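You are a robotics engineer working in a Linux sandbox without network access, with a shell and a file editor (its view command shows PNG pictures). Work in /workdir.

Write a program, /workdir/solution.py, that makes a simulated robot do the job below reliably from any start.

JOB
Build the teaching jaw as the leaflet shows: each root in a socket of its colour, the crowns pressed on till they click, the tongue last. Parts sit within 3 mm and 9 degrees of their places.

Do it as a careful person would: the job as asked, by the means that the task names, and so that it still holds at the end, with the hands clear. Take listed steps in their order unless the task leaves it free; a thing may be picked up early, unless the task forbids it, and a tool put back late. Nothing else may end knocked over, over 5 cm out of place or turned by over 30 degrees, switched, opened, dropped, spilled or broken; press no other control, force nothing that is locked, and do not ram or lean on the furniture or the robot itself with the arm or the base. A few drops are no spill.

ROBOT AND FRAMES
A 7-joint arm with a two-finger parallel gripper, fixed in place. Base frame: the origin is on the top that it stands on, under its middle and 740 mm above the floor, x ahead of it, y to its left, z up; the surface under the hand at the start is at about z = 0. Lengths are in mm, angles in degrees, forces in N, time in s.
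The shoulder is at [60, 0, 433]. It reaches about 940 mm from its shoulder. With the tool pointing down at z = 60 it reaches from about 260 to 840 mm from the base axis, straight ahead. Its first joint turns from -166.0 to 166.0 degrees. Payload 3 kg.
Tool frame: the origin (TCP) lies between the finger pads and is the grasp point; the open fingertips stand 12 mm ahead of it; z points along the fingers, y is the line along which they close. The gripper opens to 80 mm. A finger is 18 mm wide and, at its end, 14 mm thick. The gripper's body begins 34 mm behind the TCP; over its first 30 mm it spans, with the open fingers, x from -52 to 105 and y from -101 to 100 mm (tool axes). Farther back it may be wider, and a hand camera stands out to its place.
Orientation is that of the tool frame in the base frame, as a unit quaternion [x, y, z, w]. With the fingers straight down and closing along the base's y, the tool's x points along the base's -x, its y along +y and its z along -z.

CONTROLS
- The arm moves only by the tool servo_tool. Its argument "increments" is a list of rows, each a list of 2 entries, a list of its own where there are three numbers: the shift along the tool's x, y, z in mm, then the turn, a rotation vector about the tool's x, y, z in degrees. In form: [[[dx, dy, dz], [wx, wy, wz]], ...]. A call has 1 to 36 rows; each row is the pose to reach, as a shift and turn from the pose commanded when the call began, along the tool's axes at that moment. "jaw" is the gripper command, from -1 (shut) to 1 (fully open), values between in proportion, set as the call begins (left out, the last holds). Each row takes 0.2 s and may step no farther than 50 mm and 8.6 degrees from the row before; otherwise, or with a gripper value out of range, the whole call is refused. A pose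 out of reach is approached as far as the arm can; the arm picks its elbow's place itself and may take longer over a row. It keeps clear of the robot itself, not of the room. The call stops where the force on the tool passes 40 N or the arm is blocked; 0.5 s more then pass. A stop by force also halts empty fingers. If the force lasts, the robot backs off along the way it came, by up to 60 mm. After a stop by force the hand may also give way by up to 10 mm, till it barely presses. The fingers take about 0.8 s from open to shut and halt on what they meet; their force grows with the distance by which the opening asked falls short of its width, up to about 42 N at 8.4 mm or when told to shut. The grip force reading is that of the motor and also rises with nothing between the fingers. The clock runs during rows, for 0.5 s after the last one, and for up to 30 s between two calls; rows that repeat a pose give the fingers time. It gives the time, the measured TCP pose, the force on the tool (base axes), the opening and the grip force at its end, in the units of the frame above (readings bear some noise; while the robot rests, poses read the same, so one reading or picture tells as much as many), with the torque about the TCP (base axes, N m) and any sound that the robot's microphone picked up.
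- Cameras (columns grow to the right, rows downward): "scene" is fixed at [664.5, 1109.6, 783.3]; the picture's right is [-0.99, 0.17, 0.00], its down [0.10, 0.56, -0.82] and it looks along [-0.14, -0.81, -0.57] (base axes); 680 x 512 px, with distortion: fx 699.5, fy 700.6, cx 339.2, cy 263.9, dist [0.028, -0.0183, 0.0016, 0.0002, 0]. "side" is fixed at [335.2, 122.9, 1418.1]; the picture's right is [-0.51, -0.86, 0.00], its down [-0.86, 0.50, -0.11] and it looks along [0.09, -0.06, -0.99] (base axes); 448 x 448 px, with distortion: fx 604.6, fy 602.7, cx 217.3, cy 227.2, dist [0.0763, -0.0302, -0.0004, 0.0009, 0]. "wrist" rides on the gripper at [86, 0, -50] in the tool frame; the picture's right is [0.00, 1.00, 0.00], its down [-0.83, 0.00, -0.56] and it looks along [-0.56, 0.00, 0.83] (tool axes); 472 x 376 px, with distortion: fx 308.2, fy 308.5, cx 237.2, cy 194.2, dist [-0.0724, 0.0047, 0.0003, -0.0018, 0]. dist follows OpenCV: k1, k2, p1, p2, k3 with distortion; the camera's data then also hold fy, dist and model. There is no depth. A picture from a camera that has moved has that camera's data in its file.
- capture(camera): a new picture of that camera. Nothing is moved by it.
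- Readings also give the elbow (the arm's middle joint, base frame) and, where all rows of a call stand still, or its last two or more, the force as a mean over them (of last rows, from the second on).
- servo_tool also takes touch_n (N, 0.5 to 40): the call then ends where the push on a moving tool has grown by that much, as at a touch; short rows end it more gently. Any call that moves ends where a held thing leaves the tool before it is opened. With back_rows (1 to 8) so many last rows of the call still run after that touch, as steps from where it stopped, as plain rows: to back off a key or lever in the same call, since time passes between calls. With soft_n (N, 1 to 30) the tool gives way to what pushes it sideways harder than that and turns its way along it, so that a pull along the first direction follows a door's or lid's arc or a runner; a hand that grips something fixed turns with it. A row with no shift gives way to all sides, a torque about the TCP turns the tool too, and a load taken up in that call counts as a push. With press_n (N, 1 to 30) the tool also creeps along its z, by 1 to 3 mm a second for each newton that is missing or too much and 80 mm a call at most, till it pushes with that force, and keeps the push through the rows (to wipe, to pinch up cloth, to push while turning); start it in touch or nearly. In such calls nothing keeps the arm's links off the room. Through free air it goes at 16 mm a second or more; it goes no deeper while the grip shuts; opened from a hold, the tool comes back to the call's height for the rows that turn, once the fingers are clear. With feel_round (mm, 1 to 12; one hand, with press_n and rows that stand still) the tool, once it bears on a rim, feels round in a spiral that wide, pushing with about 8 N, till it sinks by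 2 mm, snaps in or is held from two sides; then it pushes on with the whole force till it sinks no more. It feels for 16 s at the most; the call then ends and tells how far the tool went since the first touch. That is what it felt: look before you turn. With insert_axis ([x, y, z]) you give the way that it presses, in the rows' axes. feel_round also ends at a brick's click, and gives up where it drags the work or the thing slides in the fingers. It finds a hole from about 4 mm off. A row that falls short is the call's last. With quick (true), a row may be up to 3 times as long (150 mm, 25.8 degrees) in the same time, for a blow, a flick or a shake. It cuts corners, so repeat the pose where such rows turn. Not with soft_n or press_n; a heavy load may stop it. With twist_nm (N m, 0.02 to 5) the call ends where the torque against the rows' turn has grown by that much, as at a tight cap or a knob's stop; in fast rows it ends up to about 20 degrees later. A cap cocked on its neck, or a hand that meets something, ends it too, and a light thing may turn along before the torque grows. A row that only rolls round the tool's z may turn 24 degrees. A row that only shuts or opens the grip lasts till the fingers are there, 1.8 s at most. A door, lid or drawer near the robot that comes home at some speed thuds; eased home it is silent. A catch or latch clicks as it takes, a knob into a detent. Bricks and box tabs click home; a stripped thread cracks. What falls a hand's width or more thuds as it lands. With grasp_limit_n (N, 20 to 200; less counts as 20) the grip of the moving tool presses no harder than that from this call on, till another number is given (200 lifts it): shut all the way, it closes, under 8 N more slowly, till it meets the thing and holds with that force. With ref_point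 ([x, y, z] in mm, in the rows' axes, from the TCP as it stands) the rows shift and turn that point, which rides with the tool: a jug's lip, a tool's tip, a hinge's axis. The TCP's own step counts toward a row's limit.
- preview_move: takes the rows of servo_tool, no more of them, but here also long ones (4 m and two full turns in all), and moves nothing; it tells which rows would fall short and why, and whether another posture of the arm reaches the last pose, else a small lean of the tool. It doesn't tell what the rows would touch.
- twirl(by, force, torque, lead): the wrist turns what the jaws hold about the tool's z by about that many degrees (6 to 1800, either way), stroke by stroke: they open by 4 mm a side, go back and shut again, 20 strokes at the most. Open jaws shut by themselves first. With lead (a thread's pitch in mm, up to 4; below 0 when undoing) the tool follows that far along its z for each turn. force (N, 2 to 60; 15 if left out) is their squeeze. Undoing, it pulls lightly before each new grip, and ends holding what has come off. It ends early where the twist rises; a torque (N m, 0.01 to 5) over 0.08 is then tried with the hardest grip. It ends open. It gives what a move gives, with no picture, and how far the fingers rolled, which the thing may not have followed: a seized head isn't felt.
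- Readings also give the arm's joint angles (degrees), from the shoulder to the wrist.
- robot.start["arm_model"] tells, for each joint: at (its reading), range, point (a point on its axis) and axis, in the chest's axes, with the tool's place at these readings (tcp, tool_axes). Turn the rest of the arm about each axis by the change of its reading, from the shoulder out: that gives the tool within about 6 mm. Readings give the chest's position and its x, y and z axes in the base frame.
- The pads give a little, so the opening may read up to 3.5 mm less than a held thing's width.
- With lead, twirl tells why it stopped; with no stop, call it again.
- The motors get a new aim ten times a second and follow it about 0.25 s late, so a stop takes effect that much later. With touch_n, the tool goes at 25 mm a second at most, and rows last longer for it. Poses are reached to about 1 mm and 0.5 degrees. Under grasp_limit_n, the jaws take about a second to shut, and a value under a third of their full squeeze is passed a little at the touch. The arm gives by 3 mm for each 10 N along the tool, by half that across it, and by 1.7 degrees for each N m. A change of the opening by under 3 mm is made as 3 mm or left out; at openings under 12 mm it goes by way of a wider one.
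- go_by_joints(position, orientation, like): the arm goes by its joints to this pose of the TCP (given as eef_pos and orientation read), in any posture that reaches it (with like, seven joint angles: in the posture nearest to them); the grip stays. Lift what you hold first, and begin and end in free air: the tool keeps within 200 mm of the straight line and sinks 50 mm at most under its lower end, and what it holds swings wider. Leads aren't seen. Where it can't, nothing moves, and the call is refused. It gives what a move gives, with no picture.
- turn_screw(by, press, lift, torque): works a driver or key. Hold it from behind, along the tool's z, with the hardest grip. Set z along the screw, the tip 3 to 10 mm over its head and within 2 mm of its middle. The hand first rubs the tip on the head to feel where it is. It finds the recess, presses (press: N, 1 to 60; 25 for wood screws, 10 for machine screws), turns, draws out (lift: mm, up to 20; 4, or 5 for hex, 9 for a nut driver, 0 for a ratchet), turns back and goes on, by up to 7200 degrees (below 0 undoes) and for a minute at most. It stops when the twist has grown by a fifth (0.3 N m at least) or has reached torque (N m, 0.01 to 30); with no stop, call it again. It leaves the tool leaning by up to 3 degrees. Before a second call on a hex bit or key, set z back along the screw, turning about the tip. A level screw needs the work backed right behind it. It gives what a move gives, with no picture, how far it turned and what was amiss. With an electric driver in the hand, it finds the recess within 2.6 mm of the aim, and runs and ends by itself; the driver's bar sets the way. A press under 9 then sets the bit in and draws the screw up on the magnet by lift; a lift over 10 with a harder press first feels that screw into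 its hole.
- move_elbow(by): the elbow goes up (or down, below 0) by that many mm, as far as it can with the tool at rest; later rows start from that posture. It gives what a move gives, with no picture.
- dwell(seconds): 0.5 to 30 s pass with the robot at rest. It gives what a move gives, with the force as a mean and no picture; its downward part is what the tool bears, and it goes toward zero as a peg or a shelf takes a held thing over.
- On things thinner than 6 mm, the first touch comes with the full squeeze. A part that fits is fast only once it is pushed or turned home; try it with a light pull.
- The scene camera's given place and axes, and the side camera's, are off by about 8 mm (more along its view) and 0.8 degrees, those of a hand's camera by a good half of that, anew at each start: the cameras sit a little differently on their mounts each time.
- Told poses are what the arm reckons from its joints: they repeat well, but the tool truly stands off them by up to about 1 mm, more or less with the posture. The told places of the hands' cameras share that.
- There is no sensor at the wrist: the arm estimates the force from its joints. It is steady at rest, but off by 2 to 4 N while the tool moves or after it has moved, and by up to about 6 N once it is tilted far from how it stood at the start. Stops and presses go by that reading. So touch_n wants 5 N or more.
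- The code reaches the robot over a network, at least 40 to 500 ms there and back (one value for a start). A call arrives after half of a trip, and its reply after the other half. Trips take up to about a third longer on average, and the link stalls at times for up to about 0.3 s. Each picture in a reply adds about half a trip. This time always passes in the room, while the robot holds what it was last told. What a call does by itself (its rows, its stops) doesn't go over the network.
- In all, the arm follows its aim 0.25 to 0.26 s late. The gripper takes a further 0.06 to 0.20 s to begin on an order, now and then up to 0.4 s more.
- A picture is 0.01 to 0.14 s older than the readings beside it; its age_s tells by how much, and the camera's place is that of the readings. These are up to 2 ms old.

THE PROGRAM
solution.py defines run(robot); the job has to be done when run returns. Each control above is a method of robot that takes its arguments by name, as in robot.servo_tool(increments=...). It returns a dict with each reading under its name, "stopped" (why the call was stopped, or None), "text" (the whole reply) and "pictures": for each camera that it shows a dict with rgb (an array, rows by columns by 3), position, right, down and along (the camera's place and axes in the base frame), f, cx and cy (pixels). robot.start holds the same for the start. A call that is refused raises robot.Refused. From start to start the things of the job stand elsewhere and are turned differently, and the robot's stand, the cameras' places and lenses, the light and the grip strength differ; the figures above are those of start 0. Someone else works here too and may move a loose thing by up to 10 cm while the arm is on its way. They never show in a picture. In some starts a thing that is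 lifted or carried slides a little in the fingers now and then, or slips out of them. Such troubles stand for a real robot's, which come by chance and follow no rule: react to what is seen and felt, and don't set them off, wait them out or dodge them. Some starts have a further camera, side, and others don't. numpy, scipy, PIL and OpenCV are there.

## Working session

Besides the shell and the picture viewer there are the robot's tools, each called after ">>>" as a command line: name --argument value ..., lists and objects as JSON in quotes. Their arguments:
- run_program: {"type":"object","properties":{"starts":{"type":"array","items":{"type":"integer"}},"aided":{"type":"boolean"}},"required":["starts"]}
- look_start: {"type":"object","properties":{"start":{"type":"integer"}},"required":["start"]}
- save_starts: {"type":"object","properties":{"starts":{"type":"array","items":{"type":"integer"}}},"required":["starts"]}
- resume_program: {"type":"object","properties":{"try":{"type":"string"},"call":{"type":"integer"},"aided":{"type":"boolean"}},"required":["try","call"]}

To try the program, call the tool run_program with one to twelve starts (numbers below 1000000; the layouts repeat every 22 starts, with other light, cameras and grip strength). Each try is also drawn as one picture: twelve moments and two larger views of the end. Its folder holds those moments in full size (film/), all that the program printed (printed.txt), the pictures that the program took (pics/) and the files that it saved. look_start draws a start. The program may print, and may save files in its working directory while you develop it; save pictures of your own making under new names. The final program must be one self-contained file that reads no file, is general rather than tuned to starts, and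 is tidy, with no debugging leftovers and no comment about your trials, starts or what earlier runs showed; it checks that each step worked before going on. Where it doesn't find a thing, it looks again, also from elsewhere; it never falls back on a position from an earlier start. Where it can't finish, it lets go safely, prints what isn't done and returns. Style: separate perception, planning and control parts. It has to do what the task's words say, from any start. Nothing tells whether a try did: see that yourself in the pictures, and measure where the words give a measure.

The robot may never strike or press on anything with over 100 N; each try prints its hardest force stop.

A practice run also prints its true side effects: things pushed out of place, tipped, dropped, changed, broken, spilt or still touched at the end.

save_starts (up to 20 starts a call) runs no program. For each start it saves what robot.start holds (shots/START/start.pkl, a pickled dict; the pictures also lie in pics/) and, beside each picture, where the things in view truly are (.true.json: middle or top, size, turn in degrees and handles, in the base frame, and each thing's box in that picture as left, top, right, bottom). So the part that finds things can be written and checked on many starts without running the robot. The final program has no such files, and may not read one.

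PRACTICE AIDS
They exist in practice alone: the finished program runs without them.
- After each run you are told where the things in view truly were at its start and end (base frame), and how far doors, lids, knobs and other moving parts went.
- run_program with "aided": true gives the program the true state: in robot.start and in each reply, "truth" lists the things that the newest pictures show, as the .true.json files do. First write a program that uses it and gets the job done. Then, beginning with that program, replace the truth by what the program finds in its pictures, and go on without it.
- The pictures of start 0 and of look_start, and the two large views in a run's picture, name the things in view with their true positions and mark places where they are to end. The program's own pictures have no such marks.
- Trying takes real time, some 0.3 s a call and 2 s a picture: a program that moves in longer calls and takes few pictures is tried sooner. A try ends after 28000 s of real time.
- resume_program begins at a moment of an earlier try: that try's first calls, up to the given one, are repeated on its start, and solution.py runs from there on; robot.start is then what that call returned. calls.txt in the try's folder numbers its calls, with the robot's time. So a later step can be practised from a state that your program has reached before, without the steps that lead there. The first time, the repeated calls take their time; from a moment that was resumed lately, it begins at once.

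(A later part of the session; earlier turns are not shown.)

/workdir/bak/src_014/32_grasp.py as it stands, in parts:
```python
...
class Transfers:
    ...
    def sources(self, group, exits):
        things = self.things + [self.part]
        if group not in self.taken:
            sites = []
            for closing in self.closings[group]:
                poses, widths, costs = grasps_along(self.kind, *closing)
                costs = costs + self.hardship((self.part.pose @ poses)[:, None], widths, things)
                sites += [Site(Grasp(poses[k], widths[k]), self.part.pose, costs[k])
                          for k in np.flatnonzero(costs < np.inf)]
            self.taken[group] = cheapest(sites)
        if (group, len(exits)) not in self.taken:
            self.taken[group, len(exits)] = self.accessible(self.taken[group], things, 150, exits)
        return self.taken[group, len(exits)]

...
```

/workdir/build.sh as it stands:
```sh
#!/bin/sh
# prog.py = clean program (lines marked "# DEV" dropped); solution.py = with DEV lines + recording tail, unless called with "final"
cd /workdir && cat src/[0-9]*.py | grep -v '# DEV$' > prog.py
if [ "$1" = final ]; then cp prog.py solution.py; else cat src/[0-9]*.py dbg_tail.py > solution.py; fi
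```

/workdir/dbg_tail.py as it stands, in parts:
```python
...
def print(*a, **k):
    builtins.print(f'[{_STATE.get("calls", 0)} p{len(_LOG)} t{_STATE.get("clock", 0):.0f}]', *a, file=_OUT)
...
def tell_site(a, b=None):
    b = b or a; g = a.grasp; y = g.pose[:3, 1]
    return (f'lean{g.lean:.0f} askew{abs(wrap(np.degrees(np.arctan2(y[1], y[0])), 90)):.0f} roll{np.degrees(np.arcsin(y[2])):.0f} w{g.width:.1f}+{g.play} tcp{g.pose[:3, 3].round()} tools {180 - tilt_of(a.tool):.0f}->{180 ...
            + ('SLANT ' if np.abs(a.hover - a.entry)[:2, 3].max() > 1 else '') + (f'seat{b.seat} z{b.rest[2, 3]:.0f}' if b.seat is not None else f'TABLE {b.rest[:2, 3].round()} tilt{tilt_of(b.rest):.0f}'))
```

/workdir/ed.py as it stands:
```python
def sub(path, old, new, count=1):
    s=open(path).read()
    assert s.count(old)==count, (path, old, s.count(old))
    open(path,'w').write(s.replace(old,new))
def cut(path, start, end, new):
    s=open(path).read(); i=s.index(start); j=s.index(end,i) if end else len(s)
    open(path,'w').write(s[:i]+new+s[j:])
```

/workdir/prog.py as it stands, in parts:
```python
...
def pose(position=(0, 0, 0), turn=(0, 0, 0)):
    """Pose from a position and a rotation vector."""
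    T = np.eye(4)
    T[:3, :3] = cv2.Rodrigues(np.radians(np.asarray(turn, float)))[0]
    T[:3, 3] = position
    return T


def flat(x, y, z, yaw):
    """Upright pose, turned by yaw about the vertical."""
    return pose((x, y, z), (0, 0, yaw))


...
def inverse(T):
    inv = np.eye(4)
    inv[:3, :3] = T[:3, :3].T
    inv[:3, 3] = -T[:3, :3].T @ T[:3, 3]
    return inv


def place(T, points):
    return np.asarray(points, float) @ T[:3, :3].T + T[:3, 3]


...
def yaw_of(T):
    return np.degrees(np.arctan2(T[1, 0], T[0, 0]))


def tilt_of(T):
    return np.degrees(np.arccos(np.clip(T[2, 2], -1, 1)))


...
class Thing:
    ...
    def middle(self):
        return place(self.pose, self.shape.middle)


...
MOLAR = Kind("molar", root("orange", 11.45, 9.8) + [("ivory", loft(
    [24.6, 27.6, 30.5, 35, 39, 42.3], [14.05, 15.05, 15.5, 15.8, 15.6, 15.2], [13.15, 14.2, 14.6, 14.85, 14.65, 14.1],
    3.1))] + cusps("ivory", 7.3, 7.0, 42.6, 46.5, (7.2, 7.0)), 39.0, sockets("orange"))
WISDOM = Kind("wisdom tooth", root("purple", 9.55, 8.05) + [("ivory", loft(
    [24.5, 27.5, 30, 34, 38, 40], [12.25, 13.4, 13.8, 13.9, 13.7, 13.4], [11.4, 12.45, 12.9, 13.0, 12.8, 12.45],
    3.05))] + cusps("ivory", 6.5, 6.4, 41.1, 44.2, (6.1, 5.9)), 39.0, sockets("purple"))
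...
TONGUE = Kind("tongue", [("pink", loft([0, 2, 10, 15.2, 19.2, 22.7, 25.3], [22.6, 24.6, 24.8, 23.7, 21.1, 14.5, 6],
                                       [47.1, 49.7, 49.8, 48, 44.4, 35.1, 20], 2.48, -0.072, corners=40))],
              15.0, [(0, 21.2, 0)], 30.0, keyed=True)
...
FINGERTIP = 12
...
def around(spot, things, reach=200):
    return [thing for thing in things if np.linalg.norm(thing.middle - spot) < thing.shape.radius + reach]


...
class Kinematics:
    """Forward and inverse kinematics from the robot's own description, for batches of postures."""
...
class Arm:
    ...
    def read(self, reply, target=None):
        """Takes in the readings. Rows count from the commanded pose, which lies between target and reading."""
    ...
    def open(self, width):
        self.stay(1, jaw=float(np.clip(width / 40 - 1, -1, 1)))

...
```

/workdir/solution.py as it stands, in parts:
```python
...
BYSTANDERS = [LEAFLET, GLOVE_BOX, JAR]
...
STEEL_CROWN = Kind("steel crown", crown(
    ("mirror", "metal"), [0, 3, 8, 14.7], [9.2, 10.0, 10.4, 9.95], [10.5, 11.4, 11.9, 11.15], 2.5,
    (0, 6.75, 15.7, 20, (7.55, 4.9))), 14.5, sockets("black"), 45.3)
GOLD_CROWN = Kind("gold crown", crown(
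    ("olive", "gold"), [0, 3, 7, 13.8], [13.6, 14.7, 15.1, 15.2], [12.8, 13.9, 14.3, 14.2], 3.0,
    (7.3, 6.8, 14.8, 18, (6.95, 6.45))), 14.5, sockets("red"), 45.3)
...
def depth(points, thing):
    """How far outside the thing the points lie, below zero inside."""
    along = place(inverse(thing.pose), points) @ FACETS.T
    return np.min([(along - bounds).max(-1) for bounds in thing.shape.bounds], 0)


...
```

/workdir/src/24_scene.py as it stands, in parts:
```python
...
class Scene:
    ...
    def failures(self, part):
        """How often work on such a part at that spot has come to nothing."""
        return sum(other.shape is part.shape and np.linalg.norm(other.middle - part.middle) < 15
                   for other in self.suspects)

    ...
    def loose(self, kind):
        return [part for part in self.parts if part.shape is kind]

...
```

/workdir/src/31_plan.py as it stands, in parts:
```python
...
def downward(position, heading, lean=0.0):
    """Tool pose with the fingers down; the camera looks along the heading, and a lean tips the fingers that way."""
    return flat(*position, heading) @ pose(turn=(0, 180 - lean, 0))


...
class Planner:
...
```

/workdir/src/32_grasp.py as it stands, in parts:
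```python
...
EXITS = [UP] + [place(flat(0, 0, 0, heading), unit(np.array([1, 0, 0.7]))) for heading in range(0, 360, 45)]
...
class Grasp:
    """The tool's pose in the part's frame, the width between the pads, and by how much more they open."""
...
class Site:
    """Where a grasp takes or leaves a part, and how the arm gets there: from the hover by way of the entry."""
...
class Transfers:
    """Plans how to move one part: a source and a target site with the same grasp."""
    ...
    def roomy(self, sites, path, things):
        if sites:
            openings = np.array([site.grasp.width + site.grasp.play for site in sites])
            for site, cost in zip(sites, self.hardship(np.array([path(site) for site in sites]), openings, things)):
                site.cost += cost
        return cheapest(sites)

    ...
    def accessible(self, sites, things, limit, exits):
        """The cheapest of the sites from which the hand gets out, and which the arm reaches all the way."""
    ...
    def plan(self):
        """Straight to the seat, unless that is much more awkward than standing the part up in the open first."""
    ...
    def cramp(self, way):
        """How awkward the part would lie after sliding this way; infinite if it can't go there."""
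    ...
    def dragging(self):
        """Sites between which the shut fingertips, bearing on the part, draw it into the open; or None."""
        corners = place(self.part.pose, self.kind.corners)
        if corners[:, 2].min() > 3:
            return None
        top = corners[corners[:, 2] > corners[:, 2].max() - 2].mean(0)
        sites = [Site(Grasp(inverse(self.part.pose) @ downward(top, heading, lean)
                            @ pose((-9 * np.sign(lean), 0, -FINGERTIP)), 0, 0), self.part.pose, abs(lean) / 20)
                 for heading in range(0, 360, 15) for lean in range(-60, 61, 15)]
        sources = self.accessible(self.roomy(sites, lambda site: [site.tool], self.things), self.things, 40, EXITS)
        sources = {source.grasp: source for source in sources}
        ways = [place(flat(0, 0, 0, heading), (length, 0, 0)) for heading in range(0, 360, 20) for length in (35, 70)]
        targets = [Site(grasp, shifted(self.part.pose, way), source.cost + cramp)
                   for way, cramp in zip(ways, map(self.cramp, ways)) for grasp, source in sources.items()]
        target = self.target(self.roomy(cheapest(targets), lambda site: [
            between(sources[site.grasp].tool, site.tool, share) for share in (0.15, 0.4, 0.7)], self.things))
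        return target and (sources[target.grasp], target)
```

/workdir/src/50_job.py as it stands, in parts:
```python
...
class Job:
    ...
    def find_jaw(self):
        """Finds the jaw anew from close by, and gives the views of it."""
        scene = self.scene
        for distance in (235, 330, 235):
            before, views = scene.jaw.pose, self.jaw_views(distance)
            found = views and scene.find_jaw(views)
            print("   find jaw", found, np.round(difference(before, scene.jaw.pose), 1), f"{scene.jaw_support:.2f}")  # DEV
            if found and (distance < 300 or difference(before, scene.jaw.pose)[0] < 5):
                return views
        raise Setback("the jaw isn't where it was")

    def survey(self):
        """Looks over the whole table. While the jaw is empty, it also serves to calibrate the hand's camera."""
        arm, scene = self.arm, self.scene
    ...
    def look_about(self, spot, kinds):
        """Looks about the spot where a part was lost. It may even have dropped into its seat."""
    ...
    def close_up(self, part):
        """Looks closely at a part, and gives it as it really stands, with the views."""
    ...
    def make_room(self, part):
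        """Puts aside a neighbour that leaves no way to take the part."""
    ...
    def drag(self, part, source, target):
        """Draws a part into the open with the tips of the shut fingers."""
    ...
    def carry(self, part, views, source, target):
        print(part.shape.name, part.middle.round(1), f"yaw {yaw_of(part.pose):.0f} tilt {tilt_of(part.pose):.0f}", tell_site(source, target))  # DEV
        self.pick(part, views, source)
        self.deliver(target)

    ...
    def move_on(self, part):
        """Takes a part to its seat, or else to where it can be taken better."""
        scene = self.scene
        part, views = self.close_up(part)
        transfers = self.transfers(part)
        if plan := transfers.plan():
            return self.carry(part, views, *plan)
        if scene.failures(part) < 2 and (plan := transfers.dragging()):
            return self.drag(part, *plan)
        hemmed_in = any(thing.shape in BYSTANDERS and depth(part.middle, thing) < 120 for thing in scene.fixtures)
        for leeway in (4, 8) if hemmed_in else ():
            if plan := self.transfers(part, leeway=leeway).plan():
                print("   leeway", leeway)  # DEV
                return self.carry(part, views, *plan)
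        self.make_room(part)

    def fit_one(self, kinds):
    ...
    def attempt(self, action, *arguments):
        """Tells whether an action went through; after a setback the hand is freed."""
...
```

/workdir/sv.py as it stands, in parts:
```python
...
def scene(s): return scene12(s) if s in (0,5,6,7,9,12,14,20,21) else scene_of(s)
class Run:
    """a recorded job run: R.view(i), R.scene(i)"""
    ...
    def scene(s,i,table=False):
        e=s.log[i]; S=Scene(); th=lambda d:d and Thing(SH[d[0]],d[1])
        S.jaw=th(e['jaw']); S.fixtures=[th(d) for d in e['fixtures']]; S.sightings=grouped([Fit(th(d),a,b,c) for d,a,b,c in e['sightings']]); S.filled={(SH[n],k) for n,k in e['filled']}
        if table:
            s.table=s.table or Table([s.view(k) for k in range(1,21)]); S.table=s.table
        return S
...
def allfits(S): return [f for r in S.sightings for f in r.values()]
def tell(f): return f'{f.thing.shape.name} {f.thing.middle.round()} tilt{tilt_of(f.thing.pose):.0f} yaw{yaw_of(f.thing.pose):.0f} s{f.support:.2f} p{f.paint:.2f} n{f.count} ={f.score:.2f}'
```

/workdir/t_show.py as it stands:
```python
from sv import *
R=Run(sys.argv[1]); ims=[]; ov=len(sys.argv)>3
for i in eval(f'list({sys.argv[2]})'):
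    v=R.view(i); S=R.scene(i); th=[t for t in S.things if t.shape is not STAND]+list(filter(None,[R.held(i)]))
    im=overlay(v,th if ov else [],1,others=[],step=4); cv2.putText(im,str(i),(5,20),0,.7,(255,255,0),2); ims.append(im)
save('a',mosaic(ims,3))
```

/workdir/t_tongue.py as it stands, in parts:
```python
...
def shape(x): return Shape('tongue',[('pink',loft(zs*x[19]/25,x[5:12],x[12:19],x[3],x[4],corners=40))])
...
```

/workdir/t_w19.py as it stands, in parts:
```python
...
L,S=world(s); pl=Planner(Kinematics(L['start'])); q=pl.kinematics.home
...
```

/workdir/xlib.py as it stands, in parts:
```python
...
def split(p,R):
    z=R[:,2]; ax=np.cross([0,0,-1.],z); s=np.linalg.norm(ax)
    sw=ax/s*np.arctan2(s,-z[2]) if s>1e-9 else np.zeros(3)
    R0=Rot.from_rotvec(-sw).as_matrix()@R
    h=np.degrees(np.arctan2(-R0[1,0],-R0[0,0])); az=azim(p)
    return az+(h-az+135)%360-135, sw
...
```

```bash
cd /workdir && ./build.sh && export OMP_NUM_THREADS=1 && python t_route.py; cat > t_drag.py <<'E'
from sv import *
exec(open('dbg_tail.py').read().split('def tell_site')[1].join(['def tell_site','']))
for run,i,kind in (('015_start35',169,TONGUE),('015_start33',114,WISDOM),('014_start19',26,MOLAR)):
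    R=Run(run); S=R.scene(i+1,True); P=Planner(Kinematics(R.L['start'])); q=np.array(R.log[i]['joints'])
    part=max(S.loose(kind),key=lambda p:p.middle[0])
    t=time.time(); plan=Transfers(P,S,part,q).dragging(); print(run,part.middle.round(),f'tilt{tilt_of(part.pose):.0f} {time.time()-t:.1f}s',plan and tell_site(*plan))
    if plan:
        there=Thing(kind,plan[1].rest); t=time.time(); p2=Transfers(P,S,there,q,part).plan(); print('   then',there.middle.round(),f'{time.time()-t:.1f}s',p2 and tell_site(*p2))
E
python t_drag.py
```

```text
015_start30 way [0, np.int32(13), np.int32(1)] 0.9s stops 32 gaps [10.  20.4] [[322.0, -211.0, 129.0], [330.0, 158.0, 129.0]]
015_start30 way [0, np.int32(23), np.int32(1)] 0.1s stops 32 gaps [10.  17.9] [[322.0, -211.0, 129.0], [346.0, -252.0, 129.0]]
015_start26 way [0, np.int32(30), np.int32(26), np.int32(1)] 2.0s stops 31 gaps [30.   8.2] [[405.0, 81.0, 127.0], [418.0, -402.0, 102.0]]
015_start29 way [0, np.int32(17), np.int32(1)] 0.4s stops 23 gaps [29.1  2.9] [[857.0, 56.0, 237.0], [855.0, 62.0, 127.0]]
015_start33 way [0, None] 0.8s stops 19 gaps [26.7 18.6] [[756.0, 105.0, 119.0], [840.0, -110.0, 165.0]]
015_start32 way [0, np.int32(17), np.int32(1)] 0.4s stops 29 gaps [29.9 23.7] [[512.0, -199.0, 133.0], [511.0, -291.0, 112.0]]
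015_start35 [170.  32.  13.] tilt0 0.5s lean60 askew24 roll0 w0.0+0 tcp[ 5. -2. 39.] tools 60->60 cost13.8 TABLE [224. -13.] tilt0
   then [224. -13.  13.] 4.5s lean45 askew0 roll0 w50.5+9 tcp[-0.  0. 18.] tools 45->45 cost6.1 TABLE [200. 350.] tilt0
015_start33 [837.  57.  11.] tilt80 0.3s None
014_start19 [365. -77.  27.] tilt0 0.0s None
```

```bash
cd /workdir && export OMP_NUM_THREADS=1 && cat > t_drag2.py <<'E'
from sv import *
exec(open('dbg_tail.py').read().split('def tell_site')[1].join(['def tell_site','']))
for run,i,kind,T in (('015_start33',114,WISDOM,None),('014_start19',26,MOLAR,flat(861,140,0,0))):
    R=Run(run); S=R.scene(i+1,True); P=Planner(Kinematics(R.L['start'])); q=np.array(R.log[i]['joints'])
    part=max(S.loose(kind),key=lambda p:p.middle[0]) if T is None else Thing(kind,T)
    X=Transfers(P,S,part,q)
    print(run,[(t.shape.name,place(inverse(t.pose),part.middle).round(),round(yaw_of(t.pose))) for t in around(part.middle,X.things,60)])
    corners = place(part.pose, kind.corners); top = corners[corners[:, 2] > corners[:, 2].max() - 2].mean(0)
    sites = [Site(Grasp(inverse(part.pose) @ downward(top, heading, lean) @ pose((-9 * np.sign(lean), 0, -FINGERTIP)), 0, 0), part.pose, abs(lean) / 20) for heading in range(0, 360, 15) for lean in range(-60, 61, 15)]
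    a=X.roomy(sites, lambda site: [site.tool], X.things); b=X.accessible(a,X.things,40,EXITS); print(len(a),len(b))
    ways = [place(flat(0, 0, 0, heading), (length, 0, 0)) for heading in range(0, 360, 20) for length in (35, 70)]
    print(np.round([X.cramp(w) for w in ways],1)); plan=X.dragging(); print(plan and tell_site(*plan))
E
python t_drag2.py; python t_show.py 015_start33 "[112,113,114]" o
```

```text
015_start33 [('leaflet', array([-241.,  105.,   11.]), -133), ('glove box', array([-170.,   67.,   11.]), 51)]
0 0
[ 9.5  inf 10.2  inf 10.2  inf  9.   inf  7.6  8.3  7.7  6.9  8.1  7.5  9.9 10.1 11.9  inf  inf  inf  inf  inf  inf  inf  inf  inf  inf  inf  inf  inf  9.9
  inf  8.6  8.6  8.2 10.6]
None
014_start19 [('leaflet', array([-263.,   96.,   23.]), -138)]
0 0
[ 8.3  8.3  7.9  8.   7.6  7.7  7.4  7.2  7.5  7.2  7.7  7.3  8.   7.8  8.5  8.7  9.4 11.7 11.1  inf 12.2  inf 12.2  inf 11.6  inf 10.9  inf  9.7 10.7  9.1
  8.4  9.3  8.7  8.8  9.4]
None
```

View /workdir/v/a.png

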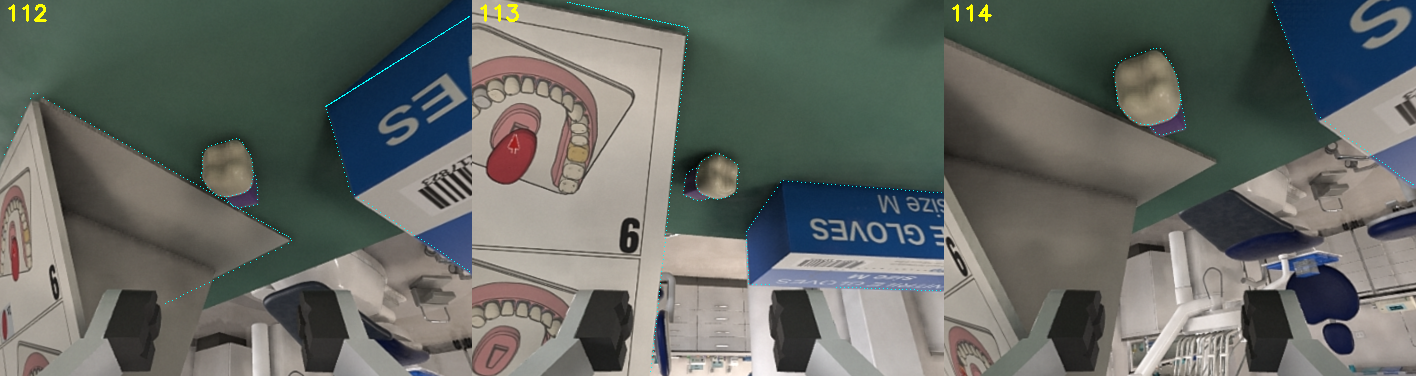

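```bash
cd /workdir && export OMP_NUM_THREADS=1 && python - <<'E'
from ed import *
P='src/32_grasp.py'
sub(P,'''        sites = [Site(Grasp(inverse(self.part.pose) @ downward(top, heading, lean)
                            @ pose((-9 * np.sign(lean), 0, -FINGERTIP)), 0, 0), self.part.pose, abs(lean) / 20)
                 for heading in range(0, 360, 15) for lean in range(-60, 61, 15)]
''','''        sites = []
        for heading, lean, spin in itertools.product(range(0, 360, 15), range(0, 61, 10), range(0, 360, 15)):
            tool = downward(top, heading, lean) @ flat(0, 0, 0, spin)
            tool = tool @ pose((*np.tanh(8 * tool[2, :2]) * (9, 14), -FINGERTIP))
            sites.append(Site(Grasp(inverse(self.part.pose) @ tool, 0, 0), self.part.pose,
                              lean / 20 + 6 * np.abs(tool[2, :2]).min()))
''')
sub('t_drag2.py','''    a=X.roomy(sites, lambda site: [site.tool], X.things); b=X.accessible(a,X.things,40,EXITS); print(len(a),len(b))
''','')
sub('t_drag2.py','''print(np.round([X.cramp(w) for w in ways],1)); plan=X.dragging(); print(plan and tell_site(*plan))''','''t=time.time(); plan=X.dragging(); print(time.time()-t,plan and tell_site(*plan))
    if plan:
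        there=Thing(kind,plan[1].rest); t=time.time(); p2=Transfers(P,S,there,q,part).plan(); print('   then',there.middle.round(),f'{time.time()-t:.1f}s',p2 and tell_site(*p2))''')
E
./build.sh; python t_drag2.py; python t_drag.py | head -2
```

```text
015_start33 [('leaflet', array([-241.,  105.,   11.]), -133), ('glove box', array([-170.,   67.,   11.]), 51)]
1.1531834602355957 lean40 askew15 roll40 w0.0+0 tcp[-33.   3.  37.] tools 40->40 cost15.8 TABLE [810.  98.] tilt80
   then [802. 118.  11.] 5.5s lean65 askew0 roll0 w25.9+9 tcp[-4.  0. 39.] tools 15->65 cost5.3 TABLE [500. 375.] tilt0
014_start19 [('leaflet', array([-263.,   96.,   23.]), -138)]
0.7248420715332031 None
015_start35 [170.  32.  13.] tilt0 2.8s lean60 askew24 roll0 w0.0+0 tcp[ 5. -2. 39.] tools 60->60 cost13.8 TABLE [224. -13.] tilt0
   then [224. -13.  13.] 4.2s lean45 askew0 roll0 w50.5+9 tcp[-0.  0. 18.] tools 45->45 cost6.1 TABLE [200. 350.] tilt0
```

```bash
cd /workdir && export OMP_NUM_THREADS=1 && cat t_w19.py | head -30; python - <<'E'
from sv import *
R=Run('014_start19'); S=R.scene(27,True); P=Planner(Kinematics(R.L['start'])); q=np.array(R.log[26]['joints'])
print([tell(f) for f in allfits(S) if f.thing.middle[0]>750], [(t.shape.name,t.middle.round()) for t in S.fixtures])
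part=Thing(MOLAR,flat(861,140,0,0)); X=Transfers(P,S,part,q)
for n in ('roomy','accessible','reachable'):
    def w(f,n):
        def g(*a): r=f(*a); print(n,len(a[0]),len(r),end='; '); return r
        return g
    setattr(X,n,w(getattr(X,n),n))
X.dragging()
E
```

```text
from t_plan import *
s=int(sys.argv[1]); kind=SH[sys.argv[2]]; spot=np.array(eval(sys.argv[3]))
L,S=world(s); pl=Planner(Kinematics(L['start'])); q=pl.kinematics.home
S.sightings=[f for f in S.sightings if KINDS.index(f.thing.shape)>=KINDS.index(kind)]
p=min(S.loose(kind),key=lambda p:np.linalg.norm(p.middle[:2]-spot)); print(p.pose[:3,3],yaw_of(p.pose))
for t in S.things:
    if depth(p.middle,t)<90: print(t.shape.name,t.pose[:3,3].round(),round(yaw_of(t.pose)), depth(p.middle,t).round())
T=Transfers(pl,S,p,q,None,float(sys.argv[4]))
for g in range(7):
    t0=time.time(); a=T.sources(g,EXITS[:1]); b=T.sources(g,EXITS[1:])
    print(g,len(T.taken[g]),len(a),len(b),[sum(len(T.standing(x.grasp))>0 for x in l) for l in (a,b)],[round(l[0].cost,1) for l in (a,b) if l],round(time.time()-t0))
    for x in a[:1]+b[:1]: print('    ',round(x.cost,1),round(x.grasp.lean),round(180-tilt_of(x.tool)),x.grasp.pose[:3,3].round(),pl.kinematics.spare(x.tool[None]).round())
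['molar stump [810. 263.  19.] tilt0 yaw-179 s0.46 p0.80 n377 =0.33', 'gold crown [754. 312.   9.] tilt0 yaw84 s0.43 p0.78 n532 =0.31', 'steel crown [774. 432.   8.] tilt6 yaw127 s0.41 p0.85 n196 =0.29'] [('leaflet', array([667., -38., 130.])), ('tray', array([626., 294.,   8.])), ('tray', array([329.,  -3.,   8.])), ('jar', array([ 389., -402.,   20.]))]
roomy 4032 0; accessible 0 0; roomy 0 0; roomy 0 0; accessible 0 0; 
```

```bash
cd /workdir && export OMP_NUM_THREADS=1 && python - <<'E'
from ed import *
P='src/50_job.py'
cut(P,'''        scene = self.scene
        part, views = self.close_up(part)
        transfers''','''        self.make_room(part)
''','''        scene = self.scene
        part, views = self.close_up(part)
        hemmed_in = any(thing.shape in BYSTANDERS and depth(part.middle, thing) < 120 for thing in scene.fixtures)
        for leeway in (0, 4, 8) if hemmed_in else (0,):
            transfers = self.transfers(part, leeway=leeway)
            print("   leeway", leeway) if leeway else None  # DEV
            if plan := transfers.plan():
                return self.carry(part, views, *plan)
            if scene.failures(part) < 2 and (plan := transfers.dragging()):
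                return self.drag(part, *plan)
''')
open('exp_drag.py','w').write('''

def _build(self):
    self.survey(); scene=self.scene
    def one(kind,lean):
        part=min(scene.loose(kind),key=lambda p:np.linalg.norm(p.middle-self.arm.pose[:3,3]))
        part,views=self.close_up(part); X=self.transfers(part); r=X.roomy
        X.roomy=lambda sites,*a:r([s for s in sites if lean is None or abs(180-tilt_of(s.tool)-lean)<6],*a)
        plan=X.dragging()
        if not plan: print('no drag',kind.name,lean); return
        self.drag(part,*plan); spot,self.last_seen=self.last_seen,None; self.look_about(spot,[kind])
        now=min(scene.loose(kind),key=lambda p:np.linalg.norm(p.middle-spot))
        print('RESULT',kind.name,lean,'asked',(plan[1].rest-part.pose)[:2,3].round(),'got',(now.middle-part.middle).round(),f'tilt {tilt_of(part.pose):.0f}->{tilt_of(now.pose):.0f}')
    for kind,lean in ((TONGUE,None),(TONGUE,50),(GOLD_CROWN,None),(STEEL_CROWN,40),(WISDOM,None),(WISDOM,40),(WISDOM,None)):
        self.attempt(one,kind,lean); self.last_seen=None
Job.build=_build
''')
E
./build.sh; cat exp_drag.py >> solution.py
```

```text
(no output)
```

>>> run_program --starts '[35,25]' --aided true

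```text
start 35: the program ran to its end; ended at 605 s after 221 calls; force stops 0; side effects: none; picture: runs/016_start35/film.png
truly, at the start (base frame, mm): teaching jaw middle [460.0, 253.0, 22.0], turned -132.0 degrees; model incisor middle [249.0, 276.0, 25.0], turned -93.0 degrees; model incisor middle [294.0, 140.0, 29.0], turned -45.0 degrees; model canine middle [729.0, 498.0, 27.0], turned -48.0 degrees; model premolar middle [763.0, 352.0, 25.0], turned 35.0 degrees; model premolar middle [388.0, -59.0, 25.0], turned -176.0 degrees; model molar stump middle [255.0, 344.0, 20.0], turned 99.0 degrees; model molar middle [267.0, -105.0, 24.0], turned -34.0 degrees; model wisdom tooth middle [832.0, 357.0, 23.0], turned -124.0 degrees; model incisor middle [368.0, 65.0, 29.0], turned 56.0 degrees; model incisor middle [293.0, 65.0, 29.0], turned 135.0 degrees; model canine middle [204.0, 253.0, 27.0], turned 168.0 degrees; model premolar middle [750.0, 303.0, 25.0], turned -147.0 degrees; model premolar stump middle [392.0, 12.0, 20.0], turned 121.0 degrees; model molar middle [376.0, 455.0, 24.0], turned 159.0 degrees; model implant middle [654.0, 284.0, 20.0], turned -145.0 degrees
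truly, at the end (base frame, mm): teaching jaw middle [460.0, 253.0, 22.0], turned -132.0 degrees; model incisor middle [249.0, 276.0, 25.0], turned -93.0 degrees; model incisor middle [294.0, 140.0, 29.0], turned -45.0 degrees; model canine middle [729.0, 498.0, 27.0], turned -48.0 degrees; model premolar middle [763.0, 352.0, 25.0], turned 35.0 degrees; model premolar middle [388.0, -59.0, 25.0], turned -176.0 degrees; model molar stump middle [255.0, 344.0, 20.0], turned 99.0 degrees; model molar middle [267.0, -105.0, 24.0], turned -34.0 degrees; model wisdom tooth middle [832.0, 357.0, 23.0], turned -124.0 degrees; model incisor middle [368.0, 65.0, 29.0], turned 56.0 degrees; model incisor middle [293.0, 65.0, 29.0], turned 135.0 degrees; model canine middle [204.0, 253.0, 27.0], turned 168.0 degrees; model premolar middle [750.0, 303.0, 25.0], turned -147.0 degrees; model premolar stump middle [392.0, 12.0, 20.0], turned 121.0 degrees; model molar middle [376.0, 455.0, 24.0], turned 159.0 degrees; model implant middle [654.0, 284.0, 20.0], turned -145.0 degrees
cpu 227 filled 0 [('SETBACK', 1), ('JAM', 0), ('NOT HOME', 0), ('THUMB', 0), ('survey', 1)]

start 25: the program ran to its end; ended at 680 s after 236 calls; force stops 0; side effects: none; picture: runs/016_start25/film.png
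truly, at the start (base frame, mm): teaching jaw middle [423.0, 7.0, 22.0], turned -132.0 degrees; model incisor middle [229.0, -90.0, 29.0], turned -34.0 degrees; model incisor middle [291.0, -258.0, 25.0], turned 25.0 degrees; model canine middle [781.0, 175.0, 27.0], turned -90.0 degrees; model premolar middle [737.0, 87.0, 25.0], turned 52.0 degrees; model premolar middle [234.0, 44.0, 25.0], turned 28.0 degrees; model molar stump middle [232.0, 134.0, 20.0], turned -139.0 degrees; model molar middle [375.0, -196.0, 24.0], turned -15.0 degrees; model wisdom tooth middle [692.0, 229.0, 23.0], turned -69.0 degrees; model incisor middle [193.0, -130.0, 29.0], turned 48.0 degrees; model incisor middle [232.0, -30.0, 25.0], turned -178.0 degrees; model canine middle [114.0, -314.0, 27.0], turned 177.0 degrees; model premolar middle [564.0, 332.0, 25.0], turned 43.0 degrees; model premolar stump middle [369.0, -354.0, 20.0], turned -169.0 degrees; model molar middle [363.0, 268.0, 24.0], turned 73.0 degrees; model implant middle [387.0, 207.0, 20.0], turned 37.0 degrees
truly, at the end (base frame, mm): teaching jaw middle [423.0, 7.0, 22.0], turned -132.0 degrees; model incisor middle [229.0, -90.0, 29.0], turned -34.0 degrees; model incisor middle [291.0, -258.0, 25.0], turned 25.0 degrees; model canine middle [781.0, 175.0, 27.0], turned -90.0 degrees; model premolar middle [737.0, 87.0, 25.0], turned 52.0 degrees; model premolar middle [234.0, 44.0, 25.0], turned 28.0 degrees; model molar stump middle [224.0, 184.0, 12.0], turned -128.0 degrees; model molar middle [375.0, -196.0, 24.0], turned -15.0 degrees; model wisdom tooth middle [692.0, 229.0, 23.0], turned -69.0 degrees; model incisor middle [193.0, -130.0, 29.0], turned 48.0 degrees; model incisor middle [232.0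, -30.0, 25.0], turned -178.0 degrees; model canine middle [114.0, -314.0, 27.0], turned 177.0 degrees; model premolar middle [564.0, 332.0, 25.0], turned 43.0 degrees; model premolar stump middle [369.0, -354.0, 20.0], turned -169.0 degrees; model molar middle [363.0, 268.0, 24.0], turned 73.0 degrees; model implant middle [387.0, 207.0, 20.0], turned 37.0 degrees
cpu 306 filled 0 [('SETBACK', 0), ('JAM', 0), ('NOT HOME', 0), ('THUMB', 0), ('survey', 1)]
```

```bash
cd /workdir && for s in 35 25; do grep -E "DRAG|RESULT|no drag|SETBACK|Trace|Error" runs/016_start$s/out.txt | cut -c1-160; done; n=$(grep -m1 DRAG runs/016_start25/out.txt | cut -d'[' -f2 | cut -d' ' -f1); awk -v n=$n '$1>n && $1<=n+10' runs/016_start25/calls2.txt | cut -c1-170
```

```text
[62 p30 t147] DRAG tongue [195. -14.  13.] [70.  0.  0.] lean50 askew10 roll-0 w0.0+0 tcp[ 3. -1. 40.] tools 50->50 cost11.6 TABLE [265. -14.] tilt0
[81 p34 t200] RESULT tongue None asked [70.  0.] got [64.  2. -0.] tilt 0->0
[89 p37 t229] DRAG tongue [259. -12.  13.] [ 27. -22.   0.] lean50 askew13 roll11 w0.0+0 tcp[ 5.  9. 42.] tools 50->50 cost11.6 TABLE [285. -34.] tilt0
[109 p41 t284] RESULT tongue 50 asked [ 27. -22.] got [ 24. -19.  -0.] tilt 0->0
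[118 p44 t329] DRAG gold crown [455. 588.   9.] [  6. -34.   0.] lean0 askew32 roll0 w0.0+0 tcp[-0. -0. 30.] tools 0->0 cost1.5 TABLE [461. 554.] tilt0
[136 p48 t371] RESULT gold crown None asked [  6. -34.] got [  5. -25.   0.] tilt 0->0
[143 p51 t391] DRAG steel crown [402. 510.  10.] [-35.  61.   0.] lean40 askew32 roll0 w0.0+0 tcp[-0. -1. 34.] tools 40->40 cost5.4 TABLE [367. 570.] tilt0
[161 p55 t441] RESULT steel crown 40 asked [-35.  61.] got [-19.  34.  -0.] tilt 0->0
[168 p58 t463] SETBACK the wisdom tooth isn't where it was
[176 p61 t482] DRAG wisdom tooth [691. 462.  11.] [-54.  45.   0.] lean40 askew3 roll-8 w0.0+0 tcp[  2. -27.  41.] tools 40->40 cost8.1 TABLE [654. 520.] tilt79
[194 p65 t531] RESULT wisdom tooth 40 asked [-54.  45.] got [-46.  45.  -0.] tilt 79->79
[203 p68 t558] DRAG wisdom tooth [644. 508.  12.] [-27.  22.   0.] lean78 askew7 roll37 w0.0+0 tcp[  2. -24.  40.] tools 0->0 cost5.2 TABLE [634. 543.] tilt78
[220 p72 t598] RESULT wisdom tooth None asked [-27.  22.] got [-18.  22.  -1.] tilt 78->78
[60 p30 t131] DRAG tongue [ 151. -201.   13.] [ 35. -61.   0.] lean30 askew9 roll0 w0.0+0 tcp[ 0.  2. 40.] tools 30->30 cost4.8 TABLE [ 186. -261.] tilt0
[77 p34 t191] RESULT tongue None asked [ 35. -61.] got [ 0. -0. -0.] tilt 0->0
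[84 p37 t212] DRAG tongue [ 151. -201.   13.] [ 35. -61.   0.] lean50 askew21 roll0 w0.0+0 tcp[ 1. -3. 40.] tools 50->50 cost7.5 TABLE [ 186. -261.] tilt0
[102 p41 t259] RESULT tongue 50 asked [ 35. -61.] got [ 1. -2. -0.] tilt 0->0
[110 p44 t285] DRAG gold crown [301. 146.   9.] [ 6. 34.  0.] lean10 askew43 roll0 w0.0+0 tcp[-4.  4. 31.] tools 10->10 cost3.1 TABLE [307. 180.] tilt0
[127 p48 t340] RESULT gold crown None asked [ 6. 34.] got [-0.  9. -0.] tilt 0->0
[135 p51 t371] DRAG steel crown [689.  58.  10.] [12. 69.  0.] lean40 askew35 roll-0 w0.0+0 tcp[ 0.  1. 34.] tools 40->40 cost9.6 TABLE [701. 127.] tilt0
[156 p55 t427] RESULT steel crown 40 asked [12. 69.] got [12. 35.  1.] tilt 0->18
[164 p58 t456] DRAG wisdom tooth [628.  49.  22.] [-18. -30.   0.] lean0 askew37 roll0 w0.0+0 tcp[-0.  0. 56.] tools 0->0 cost4.4 TABLE [610.  19.] tilt0
[183 p62 t502] RESULT wisdom tooth None asked [-18. -30.] got [ -5.  -3. -12.] tilt 0->79
[190 p65 t535] DRAG wisdom tooth [623.  47.  11.] [33. 12.  0.] lean119 askew1 roll-2 w0.0+0 tcp[-1. 27. 40.] tools 40->40 cost8.8 TABLE [666.  78.] tilt79
[208 p69 t584] RESULT wisdom tooth 40 asked [33. 12.] got [28. 11. -0.] tilt 79->78
[216 p72 t611] DRAG wisdom tooth [650.  58.  11.] [-27. -22.   0.] lean79 askew37 roll-73 w0.0+0 tcp[  0. -24.  40.] tools 0->0 cost4.8 TABLE [634.  54.] tilt79
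[235 p76 t659] RESULT wisdom tooth None asked [-27. -22.] got [-0. -0. -0.] tilt 79->79
61 servo_tool [[0, 0, 0], [0, 0, 0]] {'jaw': -1, 'grasp_limit_n': 36} -> t157.7 [207.2, -200.8, 97.9] F[-1.0, -0.9, -0.7] gap0.0 gf33.4 - None q[-22.6, 19.9, -22.8, 163.4
62 go_by_joints [ 149.8 -199.1  128.2] {} -> t159.9 [150.2, -199.1, 128.6] F[1.3, -0.3, 0.1] gap0.0 gf33.5 - None q[-62.0, 10.2, -2.4, 165.9, -3.0, 33.9, -181.7]
63 servo_tool [[-2.0, 0.2, -3.3], [-0.1, -0.0, 0.1]] {} -> t160.9 [150.3, -199.0, 131.6] F[1.5, -0.5, -0.4] gap0.0 gf33.6 - None q[-61.9, 9.5, -2.5, 166.0, -3.1, 34.5, -1
64 servo_tool [[43.9, 0.3, 76.0], [-0.0, 0.0, 0.1]] {'touch_n': 12} -> t165.4 [149.6, -199.1, 44.4] F[1.3, -1.2, 1.2] gap0.0 gf33.1 - None q[-62.1, 31.3, -2.1, 159.1, -3.
65 servo_tool [[5.1, -0.1, 8.7], [0.0, 0.1, -0.1]] {'touch_n': 12} -> t168.1 [149.6, -199.2, 38.4] F[0.7, -1.1, 3.3] gap0.0 gf33.2 stopped in row 9: the force on the tool
66 servo_tool [[61.4, -0.3, -33.6], [0.0, 0.0, 0.0]] {'touch_n': 20} -> t172.0 [185.0, -259.8, 37.2] F[0.0, -0.1, 0.5] gap0.0 gf33.3 - None q[-63.0, 34.5, -0.7, 147.5, -3
67 servo_tool [[-15.1, 0.1, -25.9], [0.0, 0.0, 0.0]] {} -> t173.6 [185.0, -259.9, 66.5] F[0.6, 0.2, -0.9] gap0.0 gf32.5 - None q[-63.3, 28.5, -0.4, 149.9, -3.3, 31.7, -18
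68 servo_tool [[-29.4, 0.1, -50.6], [0.0, 0.0, 0.0]] {} -> t175.4 [184.5, -259.4, 125.4] F[0.9, -0.2, -0.2] gap0.0 gf33.1 - None q[-63.6, 16.4, 0.0, 153.8, -3.3, 39.9, -1
69 servo_tool [[0, 0, 0], [0, 0, 0]] {'jaw': 0.0} -> t176.8 [184.5, -259.5, 125.3] F[0.4, -0.1, -0.4] gap40.0 gf0.1 - None q[-63.6, 16.4, 0.0, 153.8, -3.3, 39.9, -180.6]
70 go_by_joints [ 215.6 -313.1  119.2] {} -> t178.3 [216.2, -313.9, 119.3] F[-0.6, 1.4, 1.5] gap40.0 gf0.1 - None q[-63.6, 22.0, 0.4, 143.6, -2.5, 42.3, -180.9]
```

```bash
cd /workdir && ls && wc -l src/* && cat build.sh
```

```text
bak
build.sh
cal0.pkl
col.pkl
core0.py
crops.py
dbg_tail.py
ed.py
exp.py
exp_drag.py
fake.py
fitjaw.py
fitshape.py
fix.pkl
jawfit.pkl
jawfit16.pkl
m1.py
m2.py
out.txt
pics
prog.py
rect.py
runs
shape_canine.json
shape_gold.json
shape_implant.json
shape_incisor.json
shape_molar.json
shape_mstump.json
shape_premolar.json
shape_pstump.json
shape_steel.json
shape_tongue.json
shape_white.json
shape_wisdom.json
shots
solution.py
src
start0
sv.py
t_b2.py
t_box.py
t_brute.py
t_brute2.py
t_cal.py
t_col.py
t_col2.py
t_col3.py
t_crop.py
t_cue.py
t_dbg.py
t_drag.py
t_drag2.py
t_exp.py
t_fit.py
t_fix.py
t_fj.py
t_hold.py
t_hold2.py
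t_hold3.py
t_imp.py
t_j2.py
t_jaw.py
t_jawshape.py
t_jm.py
t_kin.py
t_leaf.py
t_moved.py
t_ortho.py
t_parts.py
t_plan.py
t_route.py
t_sh2.py
t_shapes.py
t_show.py
t_stand.py
t_tg.py
t_tongue.py
t_tray.py
t_upd.py
t_w19.py
t_w19b.py
t_w6.py
t_why.py
t_why2.py
t_why3.py
tl.py
tune.py
v
world0.pkl
xlib.py
    85 src/00_head.py
   187 src/10_shapes.py
   151 src/20_view.py
   134 src/21_fit.py
    92 src/22_find.py
   270 src/23_parts.py
   174 src/24_scene.py
    85 src/30_kin.py
   161 src/31_plan.py
   299 src/32_grasp.py
    83 src/40_arm.py
   494 src/50_job.py
  2215 total
#!/bin/sh
# prog.py = clean program (lines marked "# DEV" dropped); solution.py = with DEV lines + recording tail, unless called with "final"
cd /workdir && cat src/[0-9]*.py | grep -v '# DEV$' > prog.py
if [ "$1" = final ]; then cp prog.py solution.py; else cat src/[0-9]*.py dbg_tail.py > solution.py; fi
```

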